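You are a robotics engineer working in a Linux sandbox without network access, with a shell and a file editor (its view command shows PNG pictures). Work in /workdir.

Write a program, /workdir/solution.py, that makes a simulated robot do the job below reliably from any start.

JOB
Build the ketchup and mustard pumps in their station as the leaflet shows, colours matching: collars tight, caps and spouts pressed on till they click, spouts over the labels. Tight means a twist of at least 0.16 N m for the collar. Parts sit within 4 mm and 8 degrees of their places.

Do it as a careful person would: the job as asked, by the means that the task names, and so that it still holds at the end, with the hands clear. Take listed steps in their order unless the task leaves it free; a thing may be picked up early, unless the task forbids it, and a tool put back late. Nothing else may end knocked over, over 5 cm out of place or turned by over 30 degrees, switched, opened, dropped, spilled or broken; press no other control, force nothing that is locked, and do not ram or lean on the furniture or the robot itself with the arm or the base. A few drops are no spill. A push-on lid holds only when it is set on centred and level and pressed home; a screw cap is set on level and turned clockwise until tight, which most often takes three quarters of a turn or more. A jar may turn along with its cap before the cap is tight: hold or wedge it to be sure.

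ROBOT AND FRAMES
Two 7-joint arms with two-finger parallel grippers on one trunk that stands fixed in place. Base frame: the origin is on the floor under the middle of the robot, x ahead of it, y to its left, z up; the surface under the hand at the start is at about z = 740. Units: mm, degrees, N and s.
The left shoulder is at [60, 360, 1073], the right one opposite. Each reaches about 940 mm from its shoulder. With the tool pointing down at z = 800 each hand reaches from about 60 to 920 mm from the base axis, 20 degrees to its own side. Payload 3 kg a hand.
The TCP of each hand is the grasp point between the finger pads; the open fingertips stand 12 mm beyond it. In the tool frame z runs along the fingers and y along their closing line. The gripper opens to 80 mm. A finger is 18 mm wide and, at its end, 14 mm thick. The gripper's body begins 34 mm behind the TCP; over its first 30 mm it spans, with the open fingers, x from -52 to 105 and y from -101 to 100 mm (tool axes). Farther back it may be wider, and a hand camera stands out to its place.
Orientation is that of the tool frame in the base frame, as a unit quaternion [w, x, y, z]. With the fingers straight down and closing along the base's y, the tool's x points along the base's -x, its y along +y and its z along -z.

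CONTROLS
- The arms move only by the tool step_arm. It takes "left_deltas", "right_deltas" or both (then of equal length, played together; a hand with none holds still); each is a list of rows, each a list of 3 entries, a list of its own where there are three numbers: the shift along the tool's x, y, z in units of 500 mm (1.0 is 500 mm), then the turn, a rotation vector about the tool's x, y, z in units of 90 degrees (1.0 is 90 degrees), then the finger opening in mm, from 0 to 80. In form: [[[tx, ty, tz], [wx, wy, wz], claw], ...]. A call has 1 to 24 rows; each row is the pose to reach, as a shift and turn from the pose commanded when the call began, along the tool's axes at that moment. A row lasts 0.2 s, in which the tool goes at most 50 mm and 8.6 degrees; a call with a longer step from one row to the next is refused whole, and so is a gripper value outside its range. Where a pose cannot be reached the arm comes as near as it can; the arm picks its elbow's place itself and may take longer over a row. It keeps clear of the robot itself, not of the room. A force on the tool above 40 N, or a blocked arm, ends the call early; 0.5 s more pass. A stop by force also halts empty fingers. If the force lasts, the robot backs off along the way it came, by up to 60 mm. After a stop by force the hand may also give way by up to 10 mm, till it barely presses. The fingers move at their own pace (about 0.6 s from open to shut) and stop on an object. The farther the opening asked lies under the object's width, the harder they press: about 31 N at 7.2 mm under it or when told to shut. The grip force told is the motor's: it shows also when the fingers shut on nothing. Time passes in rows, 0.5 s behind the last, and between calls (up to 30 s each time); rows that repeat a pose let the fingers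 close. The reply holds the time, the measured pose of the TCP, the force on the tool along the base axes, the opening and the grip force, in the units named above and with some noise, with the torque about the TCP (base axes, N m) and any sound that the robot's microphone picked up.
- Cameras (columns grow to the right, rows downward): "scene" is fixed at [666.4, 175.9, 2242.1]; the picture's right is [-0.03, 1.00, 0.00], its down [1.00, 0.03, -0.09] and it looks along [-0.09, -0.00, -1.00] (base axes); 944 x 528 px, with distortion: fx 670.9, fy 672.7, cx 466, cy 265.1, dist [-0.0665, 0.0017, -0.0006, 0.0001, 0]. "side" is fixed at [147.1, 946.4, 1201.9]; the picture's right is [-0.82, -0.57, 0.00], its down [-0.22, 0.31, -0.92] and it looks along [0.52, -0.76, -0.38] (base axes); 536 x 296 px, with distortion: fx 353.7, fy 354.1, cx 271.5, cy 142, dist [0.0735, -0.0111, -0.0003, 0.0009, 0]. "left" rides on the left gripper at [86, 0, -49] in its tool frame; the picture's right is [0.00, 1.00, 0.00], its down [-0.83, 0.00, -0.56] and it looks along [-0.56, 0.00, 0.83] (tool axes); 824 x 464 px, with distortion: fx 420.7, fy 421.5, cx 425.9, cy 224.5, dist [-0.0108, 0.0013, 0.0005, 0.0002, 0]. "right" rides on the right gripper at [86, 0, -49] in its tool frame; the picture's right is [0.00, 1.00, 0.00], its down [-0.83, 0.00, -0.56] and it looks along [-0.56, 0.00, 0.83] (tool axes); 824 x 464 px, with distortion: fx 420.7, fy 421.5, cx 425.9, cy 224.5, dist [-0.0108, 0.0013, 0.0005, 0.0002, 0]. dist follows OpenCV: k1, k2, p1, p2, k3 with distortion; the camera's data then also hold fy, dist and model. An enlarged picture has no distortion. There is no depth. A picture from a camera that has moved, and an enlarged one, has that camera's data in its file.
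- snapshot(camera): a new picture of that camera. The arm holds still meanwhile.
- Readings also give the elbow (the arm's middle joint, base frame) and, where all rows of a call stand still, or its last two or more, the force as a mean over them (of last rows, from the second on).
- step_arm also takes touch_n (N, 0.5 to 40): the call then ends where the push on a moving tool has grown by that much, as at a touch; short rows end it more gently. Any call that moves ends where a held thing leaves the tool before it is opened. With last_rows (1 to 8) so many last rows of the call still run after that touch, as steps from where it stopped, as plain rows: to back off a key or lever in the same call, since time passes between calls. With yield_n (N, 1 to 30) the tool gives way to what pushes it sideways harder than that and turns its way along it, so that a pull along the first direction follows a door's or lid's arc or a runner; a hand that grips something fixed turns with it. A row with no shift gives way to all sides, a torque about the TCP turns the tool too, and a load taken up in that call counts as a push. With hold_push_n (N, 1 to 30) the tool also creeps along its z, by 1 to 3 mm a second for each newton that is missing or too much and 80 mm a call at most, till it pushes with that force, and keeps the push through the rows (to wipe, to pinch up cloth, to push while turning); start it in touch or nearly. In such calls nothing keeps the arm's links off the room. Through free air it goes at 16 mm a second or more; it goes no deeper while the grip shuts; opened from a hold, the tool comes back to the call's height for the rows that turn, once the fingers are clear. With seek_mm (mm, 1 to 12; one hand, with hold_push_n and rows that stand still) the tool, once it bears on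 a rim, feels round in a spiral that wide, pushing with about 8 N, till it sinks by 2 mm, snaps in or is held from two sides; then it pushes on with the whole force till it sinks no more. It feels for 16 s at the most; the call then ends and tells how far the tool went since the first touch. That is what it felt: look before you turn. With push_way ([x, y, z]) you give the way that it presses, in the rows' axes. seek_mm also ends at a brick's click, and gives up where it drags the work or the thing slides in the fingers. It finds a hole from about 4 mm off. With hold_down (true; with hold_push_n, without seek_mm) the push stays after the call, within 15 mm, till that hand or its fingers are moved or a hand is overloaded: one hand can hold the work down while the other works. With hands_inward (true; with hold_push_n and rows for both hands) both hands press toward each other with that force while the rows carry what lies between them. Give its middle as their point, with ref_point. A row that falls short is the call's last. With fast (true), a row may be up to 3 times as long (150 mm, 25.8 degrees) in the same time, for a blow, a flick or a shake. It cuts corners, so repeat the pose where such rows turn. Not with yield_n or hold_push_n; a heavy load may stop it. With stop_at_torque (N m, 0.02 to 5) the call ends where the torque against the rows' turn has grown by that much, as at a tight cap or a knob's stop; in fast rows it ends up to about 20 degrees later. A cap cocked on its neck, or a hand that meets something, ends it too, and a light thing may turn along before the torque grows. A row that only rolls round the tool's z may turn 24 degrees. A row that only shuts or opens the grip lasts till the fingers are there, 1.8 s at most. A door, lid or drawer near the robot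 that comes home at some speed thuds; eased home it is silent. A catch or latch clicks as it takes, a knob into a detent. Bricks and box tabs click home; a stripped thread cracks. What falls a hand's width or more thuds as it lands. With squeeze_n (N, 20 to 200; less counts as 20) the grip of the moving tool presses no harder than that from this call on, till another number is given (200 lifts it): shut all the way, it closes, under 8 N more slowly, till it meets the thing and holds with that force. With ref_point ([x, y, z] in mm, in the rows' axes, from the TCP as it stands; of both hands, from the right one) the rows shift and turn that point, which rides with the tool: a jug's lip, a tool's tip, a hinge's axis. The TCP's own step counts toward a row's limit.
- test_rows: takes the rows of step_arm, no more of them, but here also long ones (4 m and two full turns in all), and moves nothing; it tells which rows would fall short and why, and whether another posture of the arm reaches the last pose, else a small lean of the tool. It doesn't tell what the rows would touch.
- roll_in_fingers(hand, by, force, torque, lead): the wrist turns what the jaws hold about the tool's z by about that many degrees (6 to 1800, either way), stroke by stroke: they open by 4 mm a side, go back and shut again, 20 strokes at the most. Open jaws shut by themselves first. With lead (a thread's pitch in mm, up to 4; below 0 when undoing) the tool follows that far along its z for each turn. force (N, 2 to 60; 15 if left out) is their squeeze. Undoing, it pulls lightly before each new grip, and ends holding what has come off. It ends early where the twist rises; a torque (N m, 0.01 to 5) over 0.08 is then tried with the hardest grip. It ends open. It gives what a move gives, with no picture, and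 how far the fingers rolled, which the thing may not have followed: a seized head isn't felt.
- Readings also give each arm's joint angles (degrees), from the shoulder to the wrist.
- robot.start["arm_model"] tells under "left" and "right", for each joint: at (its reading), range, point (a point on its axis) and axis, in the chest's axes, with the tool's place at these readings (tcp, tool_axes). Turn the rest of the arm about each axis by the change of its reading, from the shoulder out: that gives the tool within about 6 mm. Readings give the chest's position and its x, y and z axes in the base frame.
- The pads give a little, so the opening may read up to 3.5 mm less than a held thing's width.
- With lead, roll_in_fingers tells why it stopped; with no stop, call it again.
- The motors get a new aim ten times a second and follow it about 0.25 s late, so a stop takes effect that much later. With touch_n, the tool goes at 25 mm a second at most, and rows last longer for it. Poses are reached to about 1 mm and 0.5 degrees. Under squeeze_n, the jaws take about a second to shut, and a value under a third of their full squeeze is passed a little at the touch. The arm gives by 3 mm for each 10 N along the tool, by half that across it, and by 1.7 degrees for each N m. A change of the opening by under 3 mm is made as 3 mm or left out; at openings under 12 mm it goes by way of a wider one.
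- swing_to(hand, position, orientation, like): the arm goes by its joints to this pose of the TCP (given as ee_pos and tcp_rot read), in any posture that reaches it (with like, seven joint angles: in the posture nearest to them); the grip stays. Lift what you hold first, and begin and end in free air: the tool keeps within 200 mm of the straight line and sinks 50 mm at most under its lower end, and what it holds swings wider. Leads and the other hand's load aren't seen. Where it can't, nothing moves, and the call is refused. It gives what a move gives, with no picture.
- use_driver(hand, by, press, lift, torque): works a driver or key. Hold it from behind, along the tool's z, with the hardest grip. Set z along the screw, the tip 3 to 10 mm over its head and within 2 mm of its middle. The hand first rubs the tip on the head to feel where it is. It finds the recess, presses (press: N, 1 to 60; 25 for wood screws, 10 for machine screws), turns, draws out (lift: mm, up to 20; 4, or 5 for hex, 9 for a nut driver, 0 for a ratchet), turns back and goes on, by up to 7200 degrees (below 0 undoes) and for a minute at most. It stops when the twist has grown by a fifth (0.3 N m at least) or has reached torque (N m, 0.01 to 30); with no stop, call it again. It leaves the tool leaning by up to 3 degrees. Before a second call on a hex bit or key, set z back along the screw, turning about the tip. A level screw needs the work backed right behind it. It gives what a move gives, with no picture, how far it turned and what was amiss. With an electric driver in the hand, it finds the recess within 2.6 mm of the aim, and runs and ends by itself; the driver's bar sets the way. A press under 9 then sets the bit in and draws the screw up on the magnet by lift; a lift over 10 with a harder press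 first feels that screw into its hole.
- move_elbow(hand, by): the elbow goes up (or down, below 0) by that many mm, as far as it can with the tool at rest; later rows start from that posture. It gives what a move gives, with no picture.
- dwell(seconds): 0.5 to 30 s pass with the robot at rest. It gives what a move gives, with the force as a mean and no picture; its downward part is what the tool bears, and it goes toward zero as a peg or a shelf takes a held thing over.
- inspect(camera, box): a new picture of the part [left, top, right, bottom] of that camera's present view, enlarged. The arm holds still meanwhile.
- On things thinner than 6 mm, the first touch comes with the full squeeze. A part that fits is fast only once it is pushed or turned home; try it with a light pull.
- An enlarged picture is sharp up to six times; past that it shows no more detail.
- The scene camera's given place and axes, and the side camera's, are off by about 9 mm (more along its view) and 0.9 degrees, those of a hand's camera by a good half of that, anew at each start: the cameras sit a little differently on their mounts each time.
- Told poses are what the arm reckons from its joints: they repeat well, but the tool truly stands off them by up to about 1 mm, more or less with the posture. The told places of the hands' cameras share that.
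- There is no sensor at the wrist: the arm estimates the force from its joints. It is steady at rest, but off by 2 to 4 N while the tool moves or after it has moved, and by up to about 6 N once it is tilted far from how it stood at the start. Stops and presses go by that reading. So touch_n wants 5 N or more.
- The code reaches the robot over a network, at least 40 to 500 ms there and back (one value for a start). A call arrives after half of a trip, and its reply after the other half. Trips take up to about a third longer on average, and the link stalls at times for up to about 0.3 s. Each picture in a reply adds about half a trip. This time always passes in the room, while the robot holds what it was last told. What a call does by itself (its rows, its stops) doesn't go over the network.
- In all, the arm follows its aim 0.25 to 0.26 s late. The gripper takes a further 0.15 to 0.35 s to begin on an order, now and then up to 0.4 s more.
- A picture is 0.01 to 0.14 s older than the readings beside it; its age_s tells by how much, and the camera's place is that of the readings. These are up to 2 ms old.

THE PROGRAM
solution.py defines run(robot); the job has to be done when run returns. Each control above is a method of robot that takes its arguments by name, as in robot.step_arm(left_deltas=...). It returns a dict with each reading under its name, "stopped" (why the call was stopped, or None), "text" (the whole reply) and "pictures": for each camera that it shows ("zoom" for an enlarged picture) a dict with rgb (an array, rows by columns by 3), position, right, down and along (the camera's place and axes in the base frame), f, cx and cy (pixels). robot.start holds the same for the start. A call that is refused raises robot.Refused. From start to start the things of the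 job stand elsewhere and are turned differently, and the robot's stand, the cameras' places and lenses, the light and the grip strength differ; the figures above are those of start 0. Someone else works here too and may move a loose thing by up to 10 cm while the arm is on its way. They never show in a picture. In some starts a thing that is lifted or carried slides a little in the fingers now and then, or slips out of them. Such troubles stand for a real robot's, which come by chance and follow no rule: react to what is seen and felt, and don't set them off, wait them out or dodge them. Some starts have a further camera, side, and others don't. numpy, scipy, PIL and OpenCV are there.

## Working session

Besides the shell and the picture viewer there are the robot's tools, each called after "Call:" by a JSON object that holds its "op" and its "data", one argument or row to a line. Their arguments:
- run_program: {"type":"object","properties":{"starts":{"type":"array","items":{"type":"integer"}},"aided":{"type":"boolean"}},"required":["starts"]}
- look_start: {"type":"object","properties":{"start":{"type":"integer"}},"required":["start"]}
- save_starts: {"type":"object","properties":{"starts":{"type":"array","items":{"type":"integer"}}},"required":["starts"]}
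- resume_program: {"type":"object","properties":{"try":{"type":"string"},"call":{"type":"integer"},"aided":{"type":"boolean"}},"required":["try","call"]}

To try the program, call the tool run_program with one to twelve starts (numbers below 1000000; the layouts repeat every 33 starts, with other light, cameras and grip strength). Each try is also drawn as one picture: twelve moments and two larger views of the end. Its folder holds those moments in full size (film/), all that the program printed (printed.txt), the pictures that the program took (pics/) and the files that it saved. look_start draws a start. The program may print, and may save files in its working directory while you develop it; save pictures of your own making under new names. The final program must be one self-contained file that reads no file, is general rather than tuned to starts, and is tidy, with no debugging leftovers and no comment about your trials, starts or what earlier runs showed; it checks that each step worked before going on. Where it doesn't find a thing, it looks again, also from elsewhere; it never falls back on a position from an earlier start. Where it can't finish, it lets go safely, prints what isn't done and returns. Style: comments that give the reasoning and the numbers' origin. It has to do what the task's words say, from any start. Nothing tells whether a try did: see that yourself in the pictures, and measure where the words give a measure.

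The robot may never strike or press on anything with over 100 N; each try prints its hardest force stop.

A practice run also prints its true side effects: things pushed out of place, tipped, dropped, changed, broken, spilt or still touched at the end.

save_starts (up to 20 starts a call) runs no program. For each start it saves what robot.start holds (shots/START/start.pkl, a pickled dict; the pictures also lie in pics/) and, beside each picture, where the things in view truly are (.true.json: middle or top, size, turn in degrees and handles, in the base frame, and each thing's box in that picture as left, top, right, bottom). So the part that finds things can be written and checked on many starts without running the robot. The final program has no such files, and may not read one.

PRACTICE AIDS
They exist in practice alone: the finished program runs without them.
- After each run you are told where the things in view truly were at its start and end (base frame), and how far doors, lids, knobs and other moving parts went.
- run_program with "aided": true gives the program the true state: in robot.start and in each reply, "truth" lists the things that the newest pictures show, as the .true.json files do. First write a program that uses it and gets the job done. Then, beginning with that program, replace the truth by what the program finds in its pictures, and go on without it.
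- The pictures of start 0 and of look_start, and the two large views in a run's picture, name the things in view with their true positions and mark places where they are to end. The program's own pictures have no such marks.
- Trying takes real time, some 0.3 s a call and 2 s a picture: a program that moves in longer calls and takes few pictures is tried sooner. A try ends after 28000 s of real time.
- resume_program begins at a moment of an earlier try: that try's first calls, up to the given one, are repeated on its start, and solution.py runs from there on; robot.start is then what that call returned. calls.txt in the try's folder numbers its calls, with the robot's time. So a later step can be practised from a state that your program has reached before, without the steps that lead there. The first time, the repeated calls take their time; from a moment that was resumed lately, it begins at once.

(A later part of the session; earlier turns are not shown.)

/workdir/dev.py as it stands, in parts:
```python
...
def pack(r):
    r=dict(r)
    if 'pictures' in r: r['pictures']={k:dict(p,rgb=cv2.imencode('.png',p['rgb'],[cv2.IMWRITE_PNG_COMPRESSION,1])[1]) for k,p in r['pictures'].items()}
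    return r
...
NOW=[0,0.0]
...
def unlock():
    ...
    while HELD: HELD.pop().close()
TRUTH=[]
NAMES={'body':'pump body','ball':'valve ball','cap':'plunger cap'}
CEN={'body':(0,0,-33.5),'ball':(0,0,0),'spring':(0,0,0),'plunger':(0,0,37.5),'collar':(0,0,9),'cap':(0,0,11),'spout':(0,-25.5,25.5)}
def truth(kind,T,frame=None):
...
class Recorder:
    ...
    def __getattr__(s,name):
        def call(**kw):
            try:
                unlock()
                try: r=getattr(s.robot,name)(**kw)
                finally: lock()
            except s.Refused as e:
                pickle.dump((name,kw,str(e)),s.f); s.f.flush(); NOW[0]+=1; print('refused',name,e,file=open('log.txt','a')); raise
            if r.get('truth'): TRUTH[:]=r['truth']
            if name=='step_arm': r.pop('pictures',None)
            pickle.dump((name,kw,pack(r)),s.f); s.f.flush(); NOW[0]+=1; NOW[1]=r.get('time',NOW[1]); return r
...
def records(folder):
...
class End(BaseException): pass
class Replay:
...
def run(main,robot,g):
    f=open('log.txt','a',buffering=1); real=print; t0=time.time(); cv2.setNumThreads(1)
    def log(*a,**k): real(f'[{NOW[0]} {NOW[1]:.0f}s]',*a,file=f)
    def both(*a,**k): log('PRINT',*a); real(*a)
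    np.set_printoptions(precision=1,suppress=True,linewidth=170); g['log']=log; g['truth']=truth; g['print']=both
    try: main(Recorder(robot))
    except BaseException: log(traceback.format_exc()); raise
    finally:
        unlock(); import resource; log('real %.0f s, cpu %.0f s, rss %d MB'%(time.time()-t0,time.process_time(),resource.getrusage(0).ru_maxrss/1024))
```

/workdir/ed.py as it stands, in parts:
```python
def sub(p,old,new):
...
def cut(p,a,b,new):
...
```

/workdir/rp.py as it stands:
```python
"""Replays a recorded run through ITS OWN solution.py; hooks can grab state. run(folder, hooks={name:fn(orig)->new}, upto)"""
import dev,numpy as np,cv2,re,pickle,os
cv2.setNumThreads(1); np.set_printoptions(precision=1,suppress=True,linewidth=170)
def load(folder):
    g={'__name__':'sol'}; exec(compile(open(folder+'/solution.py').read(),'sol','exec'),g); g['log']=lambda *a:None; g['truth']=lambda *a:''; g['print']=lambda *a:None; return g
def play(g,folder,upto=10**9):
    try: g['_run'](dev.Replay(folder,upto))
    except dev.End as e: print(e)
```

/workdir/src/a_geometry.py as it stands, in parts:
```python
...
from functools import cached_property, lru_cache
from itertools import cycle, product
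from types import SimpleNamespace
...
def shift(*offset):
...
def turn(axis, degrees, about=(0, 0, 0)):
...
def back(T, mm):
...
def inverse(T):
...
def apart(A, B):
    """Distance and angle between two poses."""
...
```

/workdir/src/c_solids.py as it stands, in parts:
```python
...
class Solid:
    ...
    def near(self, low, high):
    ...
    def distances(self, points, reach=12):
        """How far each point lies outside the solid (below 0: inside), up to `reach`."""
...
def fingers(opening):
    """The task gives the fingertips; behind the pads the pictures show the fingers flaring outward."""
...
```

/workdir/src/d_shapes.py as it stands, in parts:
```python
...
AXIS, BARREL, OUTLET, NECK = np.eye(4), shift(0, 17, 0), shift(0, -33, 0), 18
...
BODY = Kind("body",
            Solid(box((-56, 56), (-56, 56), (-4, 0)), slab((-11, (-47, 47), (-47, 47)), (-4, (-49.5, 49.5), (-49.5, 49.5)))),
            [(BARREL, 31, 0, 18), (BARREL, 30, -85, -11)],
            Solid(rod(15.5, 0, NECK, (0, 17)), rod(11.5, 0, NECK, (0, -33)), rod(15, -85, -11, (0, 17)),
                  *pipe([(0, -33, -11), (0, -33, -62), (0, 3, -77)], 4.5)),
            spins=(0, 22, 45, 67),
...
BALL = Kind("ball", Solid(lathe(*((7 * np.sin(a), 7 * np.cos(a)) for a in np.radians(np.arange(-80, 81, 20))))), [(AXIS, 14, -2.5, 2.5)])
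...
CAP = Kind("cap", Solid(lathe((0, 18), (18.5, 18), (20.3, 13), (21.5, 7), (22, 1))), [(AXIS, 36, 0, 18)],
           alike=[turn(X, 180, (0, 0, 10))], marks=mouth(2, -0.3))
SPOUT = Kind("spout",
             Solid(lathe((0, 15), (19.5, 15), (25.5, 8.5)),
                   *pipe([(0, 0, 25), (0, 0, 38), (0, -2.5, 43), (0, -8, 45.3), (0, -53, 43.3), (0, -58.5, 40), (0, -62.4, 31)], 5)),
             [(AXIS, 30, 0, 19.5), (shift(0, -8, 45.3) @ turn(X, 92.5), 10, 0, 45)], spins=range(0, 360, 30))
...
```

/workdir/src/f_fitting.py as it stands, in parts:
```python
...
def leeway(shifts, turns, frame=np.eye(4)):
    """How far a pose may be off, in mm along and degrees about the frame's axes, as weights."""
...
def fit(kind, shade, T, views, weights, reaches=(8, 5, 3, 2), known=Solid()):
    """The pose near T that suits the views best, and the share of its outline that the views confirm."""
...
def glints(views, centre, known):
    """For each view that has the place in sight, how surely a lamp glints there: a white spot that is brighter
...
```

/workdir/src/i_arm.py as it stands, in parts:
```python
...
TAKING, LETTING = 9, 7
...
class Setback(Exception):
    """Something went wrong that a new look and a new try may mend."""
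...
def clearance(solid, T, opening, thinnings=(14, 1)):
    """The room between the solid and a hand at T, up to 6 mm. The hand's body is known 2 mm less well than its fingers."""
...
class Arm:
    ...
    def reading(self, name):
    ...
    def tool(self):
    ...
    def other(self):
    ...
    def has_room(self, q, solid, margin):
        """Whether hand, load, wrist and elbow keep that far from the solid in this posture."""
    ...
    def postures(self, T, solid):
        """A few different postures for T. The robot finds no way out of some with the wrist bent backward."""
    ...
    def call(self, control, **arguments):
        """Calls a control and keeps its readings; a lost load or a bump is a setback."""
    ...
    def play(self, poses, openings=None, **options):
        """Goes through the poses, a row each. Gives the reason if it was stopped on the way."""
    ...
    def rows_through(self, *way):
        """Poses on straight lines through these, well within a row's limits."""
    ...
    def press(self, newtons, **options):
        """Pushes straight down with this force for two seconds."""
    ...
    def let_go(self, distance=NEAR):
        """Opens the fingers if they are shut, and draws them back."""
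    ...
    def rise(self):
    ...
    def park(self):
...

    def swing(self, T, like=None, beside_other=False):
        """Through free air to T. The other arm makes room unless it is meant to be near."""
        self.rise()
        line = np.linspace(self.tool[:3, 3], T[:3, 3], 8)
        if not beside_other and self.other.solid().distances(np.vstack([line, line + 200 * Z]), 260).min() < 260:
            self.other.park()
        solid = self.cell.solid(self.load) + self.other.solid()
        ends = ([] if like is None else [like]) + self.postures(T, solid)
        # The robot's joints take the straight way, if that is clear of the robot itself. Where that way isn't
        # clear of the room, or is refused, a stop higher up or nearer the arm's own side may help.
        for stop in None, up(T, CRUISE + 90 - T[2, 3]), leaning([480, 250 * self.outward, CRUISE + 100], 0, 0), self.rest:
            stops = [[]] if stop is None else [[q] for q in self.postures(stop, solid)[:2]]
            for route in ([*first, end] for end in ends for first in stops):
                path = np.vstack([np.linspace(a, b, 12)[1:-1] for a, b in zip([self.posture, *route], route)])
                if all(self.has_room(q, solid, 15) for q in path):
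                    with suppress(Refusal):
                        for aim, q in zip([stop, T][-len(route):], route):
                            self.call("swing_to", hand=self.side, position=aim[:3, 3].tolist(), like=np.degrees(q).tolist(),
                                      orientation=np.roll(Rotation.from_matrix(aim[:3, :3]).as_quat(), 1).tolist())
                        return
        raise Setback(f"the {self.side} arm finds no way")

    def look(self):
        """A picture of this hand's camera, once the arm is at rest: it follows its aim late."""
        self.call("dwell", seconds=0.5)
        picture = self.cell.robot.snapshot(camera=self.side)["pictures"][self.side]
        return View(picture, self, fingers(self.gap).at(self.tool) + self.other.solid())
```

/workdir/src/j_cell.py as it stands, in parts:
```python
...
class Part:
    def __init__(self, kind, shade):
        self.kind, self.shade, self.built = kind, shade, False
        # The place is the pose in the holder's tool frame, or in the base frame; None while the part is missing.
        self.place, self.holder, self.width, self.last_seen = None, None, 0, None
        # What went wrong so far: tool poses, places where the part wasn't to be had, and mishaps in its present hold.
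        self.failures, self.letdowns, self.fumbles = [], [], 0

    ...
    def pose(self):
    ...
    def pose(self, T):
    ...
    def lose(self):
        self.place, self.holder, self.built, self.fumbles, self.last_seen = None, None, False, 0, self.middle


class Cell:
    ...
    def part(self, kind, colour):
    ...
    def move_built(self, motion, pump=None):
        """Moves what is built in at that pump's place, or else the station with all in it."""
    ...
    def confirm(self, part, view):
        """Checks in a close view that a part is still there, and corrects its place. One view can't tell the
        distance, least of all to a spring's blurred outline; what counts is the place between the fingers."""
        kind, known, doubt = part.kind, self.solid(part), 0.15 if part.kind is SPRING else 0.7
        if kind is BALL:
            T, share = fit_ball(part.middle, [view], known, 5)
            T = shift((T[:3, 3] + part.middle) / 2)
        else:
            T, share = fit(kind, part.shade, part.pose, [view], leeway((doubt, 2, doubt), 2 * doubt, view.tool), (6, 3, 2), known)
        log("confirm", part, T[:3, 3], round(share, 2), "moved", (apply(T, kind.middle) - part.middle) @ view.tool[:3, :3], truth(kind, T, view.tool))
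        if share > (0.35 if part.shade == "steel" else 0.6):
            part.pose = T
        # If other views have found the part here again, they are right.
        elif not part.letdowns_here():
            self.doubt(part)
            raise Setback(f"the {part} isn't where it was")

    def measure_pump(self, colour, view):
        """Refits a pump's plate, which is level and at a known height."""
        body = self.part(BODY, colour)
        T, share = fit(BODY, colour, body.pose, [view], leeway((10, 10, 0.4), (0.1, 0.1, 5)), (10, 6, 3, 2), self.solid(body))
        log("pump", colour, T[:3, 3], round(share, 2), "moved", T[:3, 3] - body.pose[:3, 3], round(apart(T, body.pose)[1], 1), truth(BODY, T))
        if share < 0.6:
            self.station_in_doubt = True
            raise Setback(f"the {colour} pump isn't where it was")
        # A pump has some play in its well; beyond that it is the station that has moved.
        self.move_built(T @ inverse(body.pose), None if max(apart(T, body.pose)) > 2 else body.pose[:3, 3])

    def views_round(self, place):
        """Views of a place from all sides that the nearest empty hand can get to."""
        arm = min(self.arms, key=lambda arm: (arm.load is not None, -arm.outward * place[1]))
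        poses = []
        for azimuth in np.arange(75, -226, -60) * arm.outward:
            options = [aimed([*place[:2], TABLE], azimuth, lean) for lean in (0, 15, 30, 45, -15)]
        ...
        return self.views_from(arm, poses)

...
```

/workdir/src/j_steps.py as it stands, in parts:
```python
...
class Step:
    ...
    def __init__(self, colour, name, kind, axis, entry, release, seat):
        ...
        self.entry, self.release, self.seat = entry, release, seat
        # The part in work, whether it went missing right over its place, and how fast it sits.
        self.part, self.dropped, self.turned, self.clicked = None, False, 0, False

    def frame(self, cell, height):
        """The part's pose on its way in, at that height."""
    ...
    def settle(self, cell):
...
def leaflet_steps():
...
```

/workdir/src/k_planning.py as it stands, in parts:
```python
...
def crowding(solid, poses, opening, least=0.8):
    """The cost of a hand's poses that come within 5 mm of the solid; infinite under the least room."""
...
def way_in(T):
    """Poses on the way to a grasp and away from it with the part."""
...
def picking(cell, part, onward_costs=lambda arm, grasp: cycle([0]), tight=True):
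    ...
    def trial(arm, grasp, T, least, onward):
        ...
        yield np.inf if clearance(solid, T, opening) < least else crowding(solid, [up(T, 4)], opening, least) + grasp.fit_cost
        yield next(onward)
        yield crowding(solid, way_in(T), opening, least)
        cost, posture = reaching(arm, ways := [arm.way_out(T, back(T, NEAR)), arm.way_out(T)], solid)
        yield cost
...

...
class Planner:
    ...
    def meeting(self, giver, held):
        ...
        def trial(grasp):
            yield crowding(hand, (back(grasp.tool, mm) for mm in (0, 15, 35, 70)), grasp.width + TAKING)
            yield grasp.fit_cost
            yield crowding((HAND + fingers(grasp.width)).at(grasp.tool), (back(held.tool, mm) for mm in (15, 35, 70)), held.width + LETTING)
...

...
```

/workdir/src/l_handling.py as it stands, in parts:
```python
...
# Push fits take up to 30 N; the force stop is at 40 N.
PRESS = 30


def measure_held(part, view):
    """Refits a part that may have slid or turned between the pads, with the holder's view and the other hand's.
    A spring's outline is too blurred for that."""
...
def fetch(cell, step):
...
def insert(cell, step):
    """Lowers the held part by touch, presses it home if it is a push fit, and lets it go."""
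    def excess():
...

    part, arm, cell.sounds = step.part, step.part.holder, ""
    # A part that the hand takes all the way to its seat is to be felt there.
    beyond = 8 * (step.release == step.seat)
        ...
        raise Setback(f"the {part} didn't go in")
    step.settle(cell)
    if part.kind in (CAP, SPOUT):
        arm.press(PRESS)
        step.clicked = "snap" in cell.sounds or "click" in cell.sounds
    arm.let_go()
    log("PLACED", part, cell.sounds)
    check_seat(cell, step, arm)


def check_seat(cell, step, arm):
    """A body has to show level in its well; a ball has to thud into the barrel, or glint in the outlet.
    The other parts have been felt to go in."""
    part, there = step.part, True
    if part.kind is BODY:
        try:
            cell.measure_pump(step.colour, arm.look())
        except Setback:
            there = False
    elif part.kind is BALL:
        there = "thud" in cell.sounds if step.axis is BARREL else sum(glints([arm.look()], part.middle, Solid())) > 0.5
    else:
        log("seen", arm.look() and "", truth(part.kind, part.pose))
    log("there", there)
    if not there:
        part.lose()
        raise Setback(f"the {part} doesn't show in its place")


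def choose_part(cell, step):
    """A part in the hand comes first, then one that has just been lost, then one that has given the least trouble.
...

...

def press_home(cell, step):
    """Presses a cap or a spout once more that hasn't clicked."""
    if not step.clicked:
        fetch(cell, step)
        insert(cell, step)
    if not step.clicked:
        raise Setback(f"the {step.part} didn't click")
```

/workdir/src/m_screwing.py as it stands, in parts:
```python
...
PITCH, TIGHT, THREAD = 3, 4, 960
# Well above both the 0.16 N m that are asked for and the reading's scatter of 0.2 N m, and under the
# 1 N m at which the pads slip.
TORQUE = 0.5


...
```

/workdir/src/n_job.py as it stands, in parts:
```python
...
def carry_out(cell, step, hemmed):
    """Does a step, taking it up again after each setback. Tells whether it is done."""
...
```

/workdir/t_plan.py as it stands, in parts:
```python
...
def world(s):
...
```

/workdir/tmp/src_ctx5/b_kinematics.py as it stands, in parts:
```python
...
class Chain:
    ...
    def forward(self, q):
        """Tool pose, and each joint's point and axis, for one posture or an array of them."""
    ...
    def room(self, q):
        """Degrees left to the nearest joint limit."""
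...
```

View /workdir/tmp/m.png

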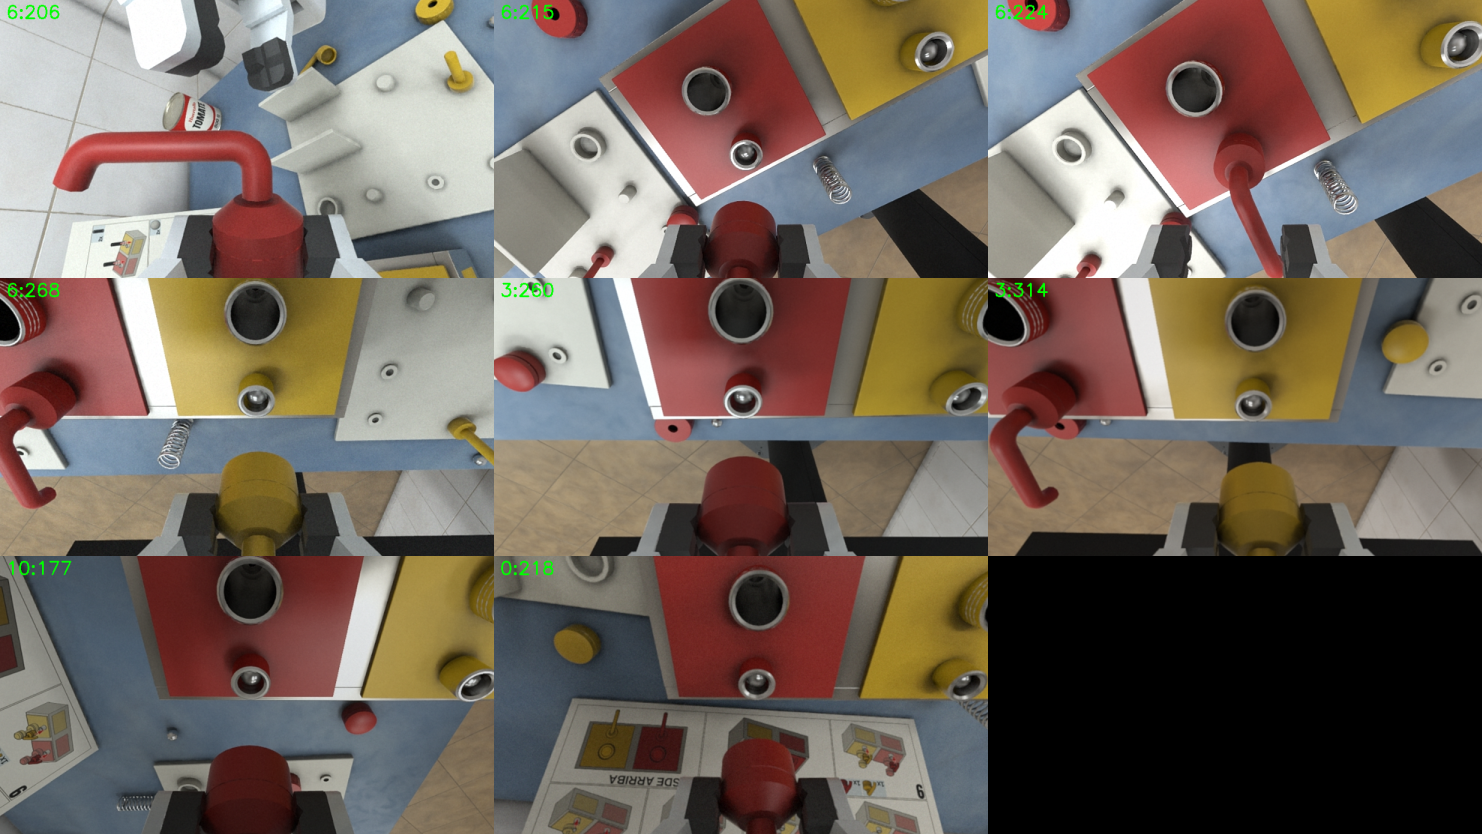

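```bash
cd /workdir
python - <<'E'
from ed import *
sub('j_cell.py','T = shift((T[:3, 3] + part.middle) / 2)','T = shift((T[:3, 3] - part.middle) / 2) @ part.pose')
sub('k_planning.py','''            yield crowding(hand, (back(grasp.tool, mm) for mm in (0, 15, 35, 70)), grasp.width + TAKING)
''','''            yield crowding(hand, [grasp.tool], grasp.width - 1)
            yield crowding(hand, (back(grasp.tool, mm) for mm in (0, 15, 35, 70)), grasp.width + TAKING)
''')
sub('k_planning.py','''        yield next(onward)
        yield crowding(solid, way_in(T), opening, least)
''','''        yield np.inf if clearance(solid, T, grasp.width) < least else next(onward)
        yield crowding(solid, way_in(T), opening, least)
''')
cut('i_arm.py','    def swing(self, T, like','    def look(self)','''    def routes(self, ends):
        """Ways through joint space to one of these postures: first straight, then by a stop at which each joint has
        done its own share of the way, and which strays ever farther."""
        chance = np.random.default_rng(int(self.cell.reading["time"]))
        yield from ([end] for end in ends)
        for stray, end in zip(np.linspace(0, 0.8, 400), cycle(ends)):
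            stop = self.posture + chance.random(7) * (end - self.posture) + chance.normal(0, stray, 7)
            if self.chain.room(stop) > 10 and stop[3] > np.radians(45):
                yield [stop, end]

    def is_free(self, route, solid):
        """Whether the route is clear of the solid, and keeps to the bounds within which the robot swings."""
        legs = [np.linspace(a, b, 13) for a, b in zip([self.posture, *route], route)]
        for leg in legs:
            path = self.chain.forward(leg)[0][:, :3, 3]
            if np.linalg.norm(path - np.linspace(path[0], path[-1], 13), axis=1).max() > 195 or path[:, 2].min() < path[[0, -1], 2].min() - 48:
                return False
        return all(self.has_room(q, solid, 15) for q in np.vstack([leg[1:] for leg in legs])[:-1])

    def swing(self, T, like=None, beside_other=False):
        """Through free air to T. The other arm makes room unless it is meant to be near."""
        self.rise()
        line = np.linspace(self.tool[:3, 3], T[:3, 3], 8)
        if not beside_other and self.other.solid().distances(np.vstack([line, line + 200 * Z]), 260).min() < 260:
            self.other.park()
        solid = self.cell.solid(self.load) + self.other.solid()
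        routes = self.routes(([] if like is None else [like]) + self.postures(T, solid))
        # The robot refuses a way on which it would meet itself.
        for route in islice((route for route in routes if self.is_free(route, solid)), 25):
            with suppress(Refusal):
                for aim, q in zip([*self.chain.forward(np.array(route))[0][:-1], T], route):
                    self.call("swing_to", hand=self.side, position=aim[:3, 3].tolist(), like=np.degrees(q).tolist(),
                              orientation=np.roll(Rotation.from_matrix(aim[:3, :3]).as_quat(), 1).tolist())
                return
        raise Setback(f"the {self.side} arm finds no way")

''')
sub('a_geometry.py','from itertools import cycle, product','from itertools import cycle, islice, product')
E
cat ed.py; cat mods.py; sed -n '/def routes/,/def look/p' src/i_arm.py | tail -8
```

```text
def sub(p,old,new):
    p='src/'+p; t=open(p).read(); assert t.count(old)==1,(p,old,t.count(old)); open(p,'w').write(t.replace(old,new))
def cut(p,a,b,new):
    p='src/'+p; t=open(p).read(); i=t.index(a); j=t.index(b,i) if b else len(t); open(p,'w').write(t[:i]+new+t[j:])
import glob,os
def load(upto='z'):
    g={'__name__':'sol'}
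    for f in sorted(glob.glob('/workdir/src/*.py')):
        if os.path.basename(f)[0]<=upto: exec(compile(open(f).read(),f,'exec'),g)
    return g
            with suppress(Refusal):
                for aim, q in zip([*self.chain.forward(np.array(route))[0][:-1], T], route):
                    self.call("swing_to", hand=self.side, position=aim[:3, 3].tolist(), like=np.degrees(q).tolist(),
                              orientation=np.roll(Rotation.from_matrix(aim[:3, :3]).as_quat(), 1).tolist())
                return
        raise Setback(f"the {self.side} arm finds no way")

    def look(self):
```

```bash
cd /workdir && python - <<'E'
from ed import *
sub('i_arm.py','''            if np.linalg.norm(path - np.linspace(path[0], path[-1], 13), axis=1).max() > 195 or path[:, 2].min() < path[[0, -1], 2].min() - 48:
''','''            aside = np.linalg.norm(path[:, None] - np.linspace(path[0], path[-1], 25), axis=2).min(1)
            if aside.max() > 195 or path[:, 2].min() < path[[0, -1], 2].min() - 48:
''')
E
cat > tmp/sw2.py <<'E'
import sys; sys.path.insert(0,'.')
from t_plan import *
import glob
for f in sorted(glob.glob('runs/02[67]_start*')):
    R=dev.records(f); cell=world(int(f.split('start')[1])); out=[]; seen=set()
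    for st_ in leaflet_steps(): st_.part=choose_part(cell,st_); st_.settle(cell)
    for i,(n,k,r) in enumerate(R):
        if n=='swing_to' and i>80 and (key:=(cell.reading['time'],)) not in seen:
            seen.add(key); a=cell.arms[k['hand']=='right']; a.opening=40; solid=cell.solid()+a.other.solid(); t=time.time()
            T=pose(Rotation.from_quat(np.roll(k['orientation'],-1)).as_matrix(),k['position'])
            good=[j for j,_ in islice(((j,x) for j,x in enumerate(a.routes([np.radians(k['like'])]+a.postures(T,solid))) if a.is_free(x,solid)),1)]
            if good!=[0]: out.append(f"{i}{'R'*isinstance(r,str)}:{good}t{time.time()-t:.1f}")
        if not isinstance(r,str) and 'left_ee_pos' in r: cell.reading=r
    print(f,len(seen),*out)
E
python tmp/sw2.py
```

```text
runs/026_start10 88 186:[3]t0.0 195:[4]t0.0 245:[2]t0.0 258R:[4]t0.0 672:[3]t0.0 675:[2]t0.0 704:[3]t0.0 735:[3]t0.0 738:[4]t0.0 767:[3]t0.0 770:[4]t0.0
runs/026_start11 62 477:[3]t0.0
runs/026_start6 28 198:[2]t0.0 223:[2]t0.0
runs/027_start0 46 106:[3]t0.0 203:[14]t0.0 214:[4]t0.0 256:[4]t0.0 267R:[4]t0.0 300:[3]t0.0
runs/027_start10 30 209:[1]t0.0 217:[3]t0.0
runs/027_start3 56 222:[2]t0.0 225:[2]t0.0 233:[1]t0.0 243:[4]t0.0 244R:[4]t0.0 291:[2]t0.0 311:[4]t0.0 326:[3]t0.0 329:[2]t0.0
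runs/027_start6 47 201:[4]t0.0 212:[1]t0.0 254:[6]t0.0 265:[7]t0.0
```

```bash
cd /workdir && cat > tmp/state.py <<'E'
"""state.py folder call...: the program's state after that call -> folder/state{call}.pkl"""
import sys; sys.path.insert(0,'.')
import rp,dev,pickle,numpy as np
f=sys.argv[1]; g=rp.load(f); S={}; calls=list(map(int,sys.argv[2:]))
C,L=g['Cell'],g['leaflet_steps']
g['Cell']=lambda r:S.setdefault('cell',C(r))
def ls():
    x=L(); S.setdefault('steps',list(x)); return x
g['leaflet_steps']=ls
class R(dev.Replay):
    def __getattr__(s,name):
        call=dev.Replay.__getattr__(s,name)
        def wrapped(**kw):
            if s.k in calls:
                c=S['cell']; P=c.parts
                pickle.dump(dict(start={k:v for k,v in s.rec[0][2].items() if k!='pictures'},reading={k:v for k,v in c.reading.items() if k!='pictures'},room=c.room.pieces,shades=list(c.room.shades),station=c.station,low=c.low,high=c.high,
                  arms=[(a.camera,a.offsets,a.opening) for a in c.arms],parts=[(p.place,None if p.holder is None else c.arms.index(p.holder),p.width,p.built) for p in P],
                  steps=[(None if t.part is None else P.index(t.part),t.turned,t.clicked) for t in S['steps']]),open(f'{f}/state{s.k}.pkl','wb'))
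                if s.k==max(calls): raise dev.End('saved')
            return call(**kw)
        return wrapped
try: g['_run'](R(f))
except dev.End as e: print(e)
E
cat >> dev.py <<'E'
def restore(g,robot,path=None):
    """cell and steps from tmp/state.py's file; without a path, the one whose time is nearest to robot.start's"""
    import glob
    from types import SimpleNamespace
    if path is None:
        def off(p): r=pickle.load(open(p,'rb'))['reading']; return sum(np.abs(np.subtract(r[k],robot.start[k])).sum() for k in('left_ee_pos','right_ee_pos','time'))
        path=min(glob.glob('/workdir/runs/*/state*.pkl'),key=off)
    S=pickle.load(open(path,'rb')); cell=g['Cell'](SimpleNamespace(start=S['start'])); cell.reading=S['reading']
    if robot is not None: cell.robot=robot
    cell.room=g['Solid'](*S['room'],shades=S['shades']); cell.station,cell.low,cell.high=S['station'],S['low'],S['high']
    for a,v in zip(cell.arms,S['arms']): a.camera,a.offsets,a.opening=v
    for p,(place,h,p.width,p.built) in zip(cell.parts,S['parts']): p.place,p.holder=place,None if h is None else cell.arms[h]
    steps=g['leaflet_steps']()
    for t,(k,t.turned,t.clicked) in zip(steps,S['steps']): t.part=None if k is None else cell.parts[k]
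    return cell,steps
E
python tmp/state.py runs/027_start6 222 & python tmp/state.py runs/027_start10 227; wait; sed -n 220,226p runs/027_start6/calls.txt | cut -c1-150;  sed -n 225,230p runs/027_start10/calls.txt | cut -c1-150; head -3 runs/027_start6/calls.txt | cut -c1-200
```

```text
diverged at 177: step_arm instead of dwell
saved
220 366.6 s step_arm
221 367.6 s step_arm
222 368.5 s step_arm
223 369.6 s dwell
224 369.6 s snapshot
225 372.5 s step_arm
226 376.4 s swing_to
225 393.4 s step_arm
226 394.8 s step_arm
227 398.8 s swing_to
1 2.0 s swing_to
2 5.0 s swing_to
3 6.1 s dwell
```

```bash
cd /workdir && ls runs/027*/state*; python - <<'E'
t=open('dev.py').read()
a=t.index('def restore(')
t=t[:a]+'''def state(c,steps):
    P=c.parts
    return dict(reading={k:v for k,v in c.reading.items() if k not in('pictures','truth','text')},room=c.room.pieces,shades=list(c.room.shades),station=c.station,low=c.low,high=c.high,
      arms=[(a.camera,a.offsets,a.opening) for a in c.arms],parts=[(p.place,None if p.holder is None else c.arms.index(p.holder),p.width,p.built) for p in P],
      steps=[(None if t.part is None else P.index(t.part),t.turned,t.clicked) for t in steps])
def states(folder):
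    """state after call k (as it was when call k+1 began)"""
    out={}; room=None
    with open(folder+'/states.pkl','rb') as f:
        while True:
            try: k,S=pickle.load(f)
            except (EOFError,pickle.UnpicklingError): return out
            room=S['room']=S['room'] or room; out[k]=S
def restore(g,robot,S=None):
    """cell and steps from a state; without one, from the tmp/state*.pkl that is nearest to robot.start"""
    import glob
    from types import SimpleNamespace
    if S is None:
        def off(S): return sum(np.abs(np.subtract(S['reading'][k],robot.start[k])).sum() for k in('left_ee_pos','right_ee_pos','time'))
        S=min((pickle.load(open(p,'rb')) for p in glob.glob('/workdir/tmp/state*.pkl')),key=off)
    cell=g['Cell'](SimpleNamespace(start=S['start'])); cell.reading=S['reading'] if robot is None or 'left_ee_pos' not in robot.start else robot.start
    if robot is not None: cell.robot=robot
    cell.room=g['Solid'](*S['room'],shades=S['shades']); cell.station,cell.low,cell.high=S['station'],S['low'],S['high']
    for a,v in zip(cell.arms,S['arms']): a.camera,a.offsets,a.opening=v
    for p,(place,h,p.width,p.built) in zip(cell.parts,S['parts']): p.place,p.holder=place,None if h is None else cell.arms[h]
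    steps=g['leaflet_steps']()
    for t,(k,t.turned,t.clicked) in zip(steps,S['steps']): t.part=None if k is None else cell.parts[k]
    return cell,steps
def state_at(folder,k):
    with open(folder+'/rec.pkl','rb') as f: start=pickle.load(f)[2]
    return dict(states(folder)[k],start={n:v for n,v in start.items() if n!='pictures'})
'''
t=t.replace('''        def call(**kw):
            try:
                unlock()''','''        def call(**kw):
            if 'cell' in LIVE:
                S=state(LIVE['cell'],LIVE.get('steps',[]))
                if S['room'] is LIVE.get('room'): S['room']=None
                else: LIVE['room']=S['room']
                with open('states.pkl','ab') as f: pickle.dump((NOW[0],S),f)
            try:
                unlock()''')
t=t.replace('TRUTH=[]\n','TRUTH=[]; LIVE={}\n')
t=t.replace('''    try: main(Recorder(robot))''','''    C,L=g['Cell'],g['leaflet_steps']
    def steps(): x=L(); LIVE.setdefault('steps',list(x)); return x
    g['Cell']=lambda r:LIVE.setdefault('cell',C(r)); g['leaflet_steps']=steps
    try: main(Recorder(robot))''')
open('dev.py','w').write(t)
E
sed -i 's/g\[.print.\]=both/g["print"]=both/' dev.py; python tmp/state.py runs/027_start6 170; ls runs/027*/state*
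```

```text
runs/027_start10/state227.pkl
saved
runs/027_start10/state227.pkl
runs/027_start6/state170.pkl
```

```bash
cd /workdir && python - <<'E'
from ed import *
cut('l_handling.py','''    step.settle(cell)
    if part.kind in (CAP, SPOUT):''','def choose_part','''    step.settle(cell)
    finish(cell, step, arm)


def finish(cell, step, arm):
    """Presses a push fit home and lets the part go. A body has then to show level in its well, and a spout on
    its outlet; a ball has to thud into the barrel, or glint in the outlet. The others have been felt to go in."""
    part, there = step.part, True
    if part.kind in (CAP, SPOUT):
        arm.press(PRESS)
        part.clicked |= "snap" in cell.sounds or "click" in cell.sounds
    arm.let_go()
    log("PLACED", part, cell.sounds, arm.look() and "", truth(part.kind, part.pose))
    if part.kind is BODY:
        there = cell.refit_pump(step.colour, arm.look())
    elif part.kind is SPOUT:
        part.pose, share = fit(SPOUT, part.shade, part.pose, [arm.look()], leeway(0.7, (0.5, 0.5, 15)), (14, 10, 6, 3, 2), cell.solid(part))
        log("spout", round(share, 2), apart(part.pose, step.frame(cell, step.seat)), truth(SPOUT, part.pose))
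        there = share > 0.4
    elif part.kind is BALL:
        there = "thud" in cell.sounds if step.axis is BARREL else sum(glints([arm.look()], part.middle, Solid())) > 0.5
    if not there:
        part.lose()
        raise Setback(f"the {part} doesn't show in its place")


''')
cut('l_handling.py','def press_home(',None,'''def press_home(cell, step):
    """Takes a cap or a spout once more that hasn't clicked or is turned by over 3 degrees, swivels it and presses it."""
    def amiss():
        return not part.clicked or apart(part.pose, step.frame(cell, step.seat))[1] > 3

    part = step.part
    if amiss():
        fetch(cell, step)
        arm, T = part.holder, step.frame(cell, step.seat) @ inverse(part.place)
        step.settle(cell)
        arm.play(arm.rows_through(T), stop_at_torque=TORQUE)
        finish(cell, step, arm)
    if amiss():
        raise Setback(f"the {part} " + ("doesn't point over its label" if part.clicked else "didn't click"))
''')
sub('l_handling.py','''    part, arm, cell.sounds = step.part, step.part.holder, ""
''','''    part, arm, cell.sounds = step.part, step.part.holder, ""
''')
cut('j_cell.py','    def measure_pump(','    def views_round','''    def refit_pump(self, colour, view):
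        """Refits a pump's plate, which is level and at a known height. Tells whether it shows."""
        body = self.part(BODY, colour)
        T, share = fit(BODY, colour, body.pose, [view], leeway((10, 10, 0.4), (0.1, 0.1, 5)), (10, 6, 3, 2), self.solid(body))
        log("pump", colour, T[:3, 3], round(share, 2), "moved", T[:3, 3] - body.pose[:3, 3], round(apart(T, body.pose)[1], 1), truth(BODY, T))
        self.station_in_doubt = share < 0.6
        # A pump has some play in its well; beyond that it is the station that has moved.
        if not self.station_in_doubt:
            self.move_built(T @ inverse(body.pose), None if max(apart(T, body.pose)) > 2 else body.pose[:3, 3])
        return not self.station_in_doubt

    def measure_pump(self, colour, view):
        if not self.refit_pump(colour, view):
            raise Setback(f"the {colour} pump isn't where it was")

''')
sub('j_cell.py','self.kind, self.shade, self.built = kind, shade, False','self.kind, self.shade, self.built, self.clicked = kind, shade, False, False')
sub('j_cell.py','''        self.place, self.holder, self.built, self.fumbles, self.last_seen = None, None, False, 0, self.middle''','''        self.place, self.holder, self.last_seen = None, None, self.middle
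        self.built, self.clicked, self.fumbles = False, False, 0''')
sub('j_steps.py','''        # The part in work, whether it went missing right over its place, and how fast it sits.
        self.part, self.dropped, self.turned, self.clicked = None, False, 0, False''','''        # The part in work, whether it went missing right over its place, and how far it has been screwed.
        self.part, self.dropped, self.turned = None, False, 0''')
sub('m_screwing.py','''# Well above both the 0.16 N m that are asked for and the reading's scatter of 0.2 N m, and under the
# 1 N m at which the pads slip.
TORQUE = 0.5
''','')
sub('l_handling.py','''PRESS = 30
''','''PRESS = 30
# Well above both the 0.16 N m that are asked for and the reading's scatter of 0.2 N m, and under the
# 1 N m at which the pads slip.
TORQUE = 0.5
''')
t=open('dev.py').read()
t=t.replace('p.width,p.built) for p in P]','p.width,p.built,p.clicked) for p in P]').replace('t.turned,t.clicked) for t in steps','t.turned) for t in steps').replace('(place,h,p.width,p.built) in','(place,h,p.width,p.built,p.clicked) in').replace('(k,t.turned,t.clicked) in','(k,t.turned) in')
open('dev.py','w').write(t)
import pickle,numpy as np,dev
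for src,dst,k in ('runs/027_start6/state170.pkl','tmp/state1.pkl',222),('runs/027_start10/state227.pkl','tmp/state2.pkl',227):
    S=pickle.load(open(src,'rb')); S['parts']=[(*p,False) for p in S['parts']]; S['steps']=[s[:2] for s in S['steps']]
    S['reading']=dev.records(src.rsplit('/',1)[0])[k][2]; pickle.dump(S,open(dst,'wb'))
E
cat > tmp/res.py <<'E'
def run(robot):
    import dev
    cell, steps = dev.restore(globals(), robot)
    step = steps[14]
    step.part = cell.part(SPOUT, "red"); step.settle(cell); step.part.clicked = True
    arm = cell.arms[1]; arm.opening = 38
    part = step.part
    part.pose, share = fit(SPOUT, part.shade, part.pose, [arm.look()], leeway(0.7, (0.5, 0.5, 15)), (14, 10, 6, 3, 2), cell.solid(part))
    log("spout", round(share, 2), apart(part.pose, step.frame(cell, step.seat)), truth(SPOUT, part.pose))
    press_home(cell, step)
E
python build.py dev tmp/res.py
```

```text
2113 lines
```

Call:
{"op": "resume_program", "data": {
  "try": "027_start6",
  "call": 222,
  "aided": true
}}

```text
start 6: the program crashed; ended at 397 s after 19 calls; force stops 0; side effects: none; picture: runs/028_start6/film.png
truly, at the start (base frame, mm): sauce station middle [668.0, 136.0, 787.0], turned -91.0 degrees; pump body middle [682.0, 499.0, 807.0], turned -91.0 degrees; valve ball middle [706.0, 641.0, 747.0], turned -81.0 degrees; valve ball middle [649.0, 578.0, 747.0], turned -92.0 degrees; spring middle [537.0, 159.0, 775.0], turned 80.0 degrees; plunger middle [574.0, 465.0, 785.0], turned -147.0 degrees; pump body middle [720.0, -195.0, 807.0], turned -90.0 degrees; valve ball middle [467.0, -222.0, 747.0], turned -169.0 degrees; valve ball middle [544.0, 2.0, 747.0], turned 146.0 degrees; spring middle [809.0, 69.0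, 775.0], turned -53.0 degrees; plunger middle [527.0, -167.0, 785.0], turned -145.0 degrees; collar middle [816.0, 305.0, 749.0], turned 4.0 degrees; plunger cap middle [564.0, 340.0, 759.0], turned 152.0 degrees; spout middle [526.0, 551.0, 760.0], turned 150.0 degrees; collar middle [505.0, -289.0, 749.0], turned -26.0 degrees; plunger cap middle [810.0, 9.0, 751.0], turned -54.0 degrees
truly, at the end (base frame, mm): sauce station middle [668.0, 136.0, 787.0], turned -91.0 degrees; pump body middle [670.0, 202.0, 806.0], turned -90.0 degrees; valve ball middle [636.0, 202.0, 847.0], turned -172.0 degrees; valve ball middle [649.0, 578.0, 747.0], turned -92.0 degrees; spring middle [537.0, 159.0, 775.0], turned 80.0 degrees; plunger middle [574.0, 465.0, 785.0], turned -147.0 degrees; pump body middle [668.0, 70.0, 806.0], turned -91.0 degrees; valve ball middle [467.0, -222.0, 747.0], turned -169.0 degrees; valve ball middle [634.0, 70.0, 847.0], turned -110.0 degrees; spring middle [809.0, 69.0, 775.0], turned -53.0 degrees; plunger middle [529.0, -165.0, 785.0], turned -158.0 degrees; collar middle [816.0, 305.0, 749.0], turned 4.0 degrees; plunger cap middle [564.0, 340.0, 759.0], turned 152.0 degrees; spout middle [611.0, 207.0, 870.0], turned -99.0 degrees; collar middle [505.0, -289.0, 749.0], turned -26.0 degrees; plunger cap middle [810.0, 9.0, 751.0], turned -54.0 degrees
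Traceback (most recent call last):
  File "solution.py", line 2113, in run
    dev.run(_run, robot, globals())
    ~~~~~~~^^^^^^^^^^^^^^^^^^^^^^^^
  File "/workdir/dev.py", line 81, in run
    try: main(Recorder(robot))
         ~~~~^^^^^^^^^^^^^^^^^
  File "solution.py", line 2103, in run
    press_home(cell, step)
    ~~~~~~~~~~^^^^^^^^^^^^
  File "solution.py", line 1930, in press_home
    raise Setback(f"the {part} " + ("doesn't point over its label" if part.clicked else "didn't click"))
<run_path>.Setback: the red spout doesn't point over its label
```

```bash
cd /workdir; cut -c1-230 runs/028_start6/log.txt | head -32
```

```text
[1 370s] right dwell [627.7 209.1 920.9] F [ 0.6 -1.2  0.6] M [ 2. 14.  5.] gap 37.7 
[2 370s] spout 0.75 (np.float64(0.6533397691437762), np.float64(9.331265246395056)) ERR [ 0.7 -0.2 -1.7] tilt 0/0 yaw -101/-100.0
[2 370s] PICK red spout left cost 1.0 lean 0 rel 0 [ 0.  0. 21.] 30 0.8
[3 372s] right step_arm [ 567.5  140.6 1040.3] F [ 0.5 -0.4  1.4] M [ 6. 22.  1.] gap 37.7 
[4 376s] right swing_to [ 339.6 -399.6 1119.4] F [ 0.9 -0.8  0.4] M [ 6. 28.  8.] gap 37.7 
[5 380s] left swing_to [ 637.2  204.  1040.2] F [ 1.5  0.2 -1. ] M [ 12.  16. -10.] gap 38.0 
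[6 382s] left step_arm [637.  203.1 918.5] F [ 1.9 -0.5  0.6] M [11. 14. -1.] gap 38.0 
[7 382s] left dwell [637.1 203.  918.7] F [ 2.4 -0.5  0.4] M [ 8. 21.  0.] gap 38.0 
[8 382s] pump red [670.4 202.3 839. ] 0.79 moved [ 1.   0.8 -0.3] 0.1 ERR [ 0.4 -0.7 -0.5] tilt 0/0 yaw -91/-91.0
[9 386s] left step_arm [637.3 203.6 863.4] F [0.6 0.2 0.3] M [-5. -2. -4.] gap 38.0 
[10 387s] left step_arm [637.6 204.  863.9] F [0.9 0.5 1. ] M [-8. -4.  1.] gap 28.6 
[11 388s] left step_arm [636.6 203.1 863.7] F [ 0.9 -0.8 -0.7] M [11. -1.  2.] gap 28.6 stopped in row 2 (left hand): the torque grew by the amount asked; the commanded pose is now the measured one heard: pop
[12 390s] left step_arm [637.  202.9 863.7] F [-11.3   2.8  29. ] M [14.  8. -2.] gap 28.6  heard: snap
[13 392s] left step_arm [637.1 203.2 863.7] F [ 0.8 -0.7 -1.3] M [ 7. -6.  5.] gap 36.7 
[14 394s] left step_arm [636.6 203.  902.9] F [1.9 0.  0.2] M [ 15.   8. -16.] gap 36.7 
[15 394s] left step_arm [636.7 203.2 918.3] F [ 1.1  0.1 -1. ] M [ 4.  3. -1.] gap 36.7 
[16 395s] left dwell [636.8 203.  918.6] F [ 1.1  0.3 -0.3] M [3. 9. 3.] gap 36.7 
[17 395s] PLACED red spout heard: popheard: snap  ERR [ 0.9 -3.3 -2. ] tilt 0/0 yaw -91/-99.0
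[18 397s] left dwell [636.8 203.  918.6] F [ 0.9  0.2 -0.2] M [4. 5. 1.] gap 36.7 
[19 397s] spout 0.81 (np.float64(1.2637475782722671), np.float64(7.254754480418215)) ERR [ 0.8 -0.9 -1. ] tilt 0/0 yaw -99/-99.0
[19 397s] Traceback (most recent call last):
  File "/workdir/dev.py", line 81, in run
    try: main(Recorder(robot))
         ~~~~^^^^^^^^^^^^^^^^^
  File "solution.py", line 2103, in run
    press_home(cell, step)
    ~~~~~~~~~~^^^^^^^^^^^^
  File "solution.py", line 1930, in press_home
    raise Setback(f"the {part} " + ("doesn't point over its label" if part.clicked else "didn't click"))
<run_path>.Setback: the red spout doesn't point over its label

[19 397s] real 48 s, cpu 2 s, rss 153 MB
```

```bash
cd /workdir && python - <<'E'
from ed import *
sub('l_handling.py','''        part.clicked |= "snap" in cell.sounds or "click" in cell.sounds
''','''        for sound in re.findall("snap|click|pop", cell.sounds):
            part.clicked = sound != "pop"
''')
cut('l_handling.py','def press_home(',None,'''def press_home(cell, step):
    """Presses a cap or a spout once more that hasn't clicked, or that has turned in the fingers. Of the 8 degrees
    that are allowed, the pump's play in its well and the picture's error take up 3."""
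    def amiss(degrees):
        return not part.clicked or apart(part.pose, step.frame(cell, step.seat))[1] > degrees

    part = step.part
    if amiss(3.5):
        fetch(cell, step)
        arm, T = part.holder, step.frame(cell, step.seat) @ inverse(part.place)
        step.settle(cell)
        # The first twist ends where the fit pops loose.
        for _ in range(2):
            arm.play(arm.rows_through(T), stop_at_torque=TORQUE)
        finish(cell, step, arm)
    if amiss(5):
        raise Setback(f"the {part} " + ("doesn't point over its label" if part.clicked else "didn't click"))
''')
E
cat > tmp/res.py <<'E'
def run(robot):
    import dev
    cell, steps = dev.restore(globals(), robot)
    step = steps[15]
    step.part.place = step.part.place @ turn(Z, 6)
    carry_out(cell, step, [])
E
python build.py dev tmp/res.py; cat tmp/top.py; python tmp/top.py 9 23 8
```

```text
2113 lines
"""top view of the world model of starts"""
import sys; sys.path.insert(0,'.')
from sv import *
from t_plan import world
def draw(cell,hands=(),k=0.55):
    im=np.full((int(700*k),int(1500*k),3),255,np.uint8); S=cell.solid()
    P=lambda p:((p[:,[1,0]]-[-720,400])*k).astype(np.int32)
    for piece,sh in sorted(zip(S.pieces,S.shades),key=lambda x:x[0][...,2].max()):
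        z=piece[...,2].max(); col={'red':(0,0,220),'yellow':(0,190,230),'steel':(200,120,0)}.get(sh,(235,235,235) if z<741 else (200,200,200) if z<750 else (130,130,130))
        cv2.fillConvexPoly(im,cv2.convexHull(P(piece.reshape(-1,3))),col)
    for H in hands:
        for piece in H.pieces: cv2.polylines(im,[cv2.convexHull(P(piece.reshape(-1,3)))],True,(0,160,0))
    for x in range(500,1100,100): cv2.putText(im,str(x),(0,int((x-400)*k)),0,0.35,(0,0,0))
    for y in range(-600,800,200): cv2.putText(im,str(y),(int((y+720)*k),10),0,0.35,(0,0,0))
    return im
if __name__=='__main__':
    ims=[]
    for s in map(int,sys.argv[1:]):
        im=draw(world(s)); cv2.putText(im,str(s),(40,40),0,1,(0,0,0),2); ims.append(im)
    ims+=[ims[0]*0]*(len(ims)%2)
    cv2.imwrite('tmp/m.png',np.vstack([np.hstack(ims[i:i+2]) for i in range(0,len(ims),2)]))
```

Call:
{"op": "resume_program", "data": {
  "try": "027_start10",
  "call": 227,
  "aided": true
}}

```text
start 10: the program ran to its end; ended at 458 s after 42 calls; force stops 0; side effects: none; picture: runs/029_start10/film.png
truly, at the start (base frame, mm): sauce station middle [644.0, 65.0, 787.0], turned -179.0 degrees; pump body middle [767.0, 476.0, 807.0], turned -85.0 degrees; valve ball middle [512.0, 271.0, 747.0], turned -39.0 degrees; valve ball middle [808.0, 252.0, 747.0], turned 83.0 degrees; spring middle [880.0, 399.0, 751.0], turned -86.0 degrees; plunger middle [677.0, 537.0, 785.0], turned -35.0 degrees; pump body middle [741.0, -297.0, 807.0], turned -98.0 degrees; valve ball middle [558.0, -309.0, 755.0], turned 167.0 degrees; valve ball middle [647.0, 165.0, 747.0], turned -107.0 degrees; spring middle [858.0, -226.0, 751.0], turned 81.0 degrees; plunger middle [733.0, -56.0, 777.0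], turned 118.0 degrees; collar middle [655.0, 341.0, 757.0], turned 31.0 degrees; plunger cap middle [580.0, 216.0, 751.0], turned 49.0 degrees; spout middle [582.0, 492.0, 760.0], turned -2.0 degrees; collar middle [464.0, -6.0, 749.0], turned 32.0 degrees; plunger cap middle [611.0, -96.0, 756.0], turned 96.0 degrees
truly, at the end (base frame, mm): sauce station middle [644.0, 65.0, 787.0], turned -179.0 degrees; pump body middle [711.0, 67.0, 806.0], turned -179.0 degrees; valve ball middle [710.0, 101.0, 847.0], turned 133.0 degrees; valve ball middle [808.0, 252.0, 747.0], turned 83.0 degrees; spring middle [880.0, 399.0, 751.0], turned -86.0 degrees; plunger middle [677.0, 537.0, 785.0], turned -35.0 degrees; pump body middle [578.0, 63.0, 806.0], turned -178.0 degrees; valve ball middle [647.0, 165.0, 747.0], turned -107.0 degrees; spring middle [858.0, -226.0, 751.0], turned 81.0 degrees; plunger middle [733.0, -56.0, 777.0], turned 118.0 degrees; collar middle [655.0, 341.0, 757.0], turned 31.0 degrees; plunger cap middle [580.0, 216.0, 751.0], turned 49.0 degrees; spout middle [710.0, 127.0, 870.0], turned -179.0 degrees; collar middle [464.0, -6.0, 749.0], turned 32.0 degrees; plunger cap middle [611.0, -96.0, 756.0], turned 96.0 degrees; spout middle [578.0, 123.0, 870.0], turned 177.0 degrees
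```

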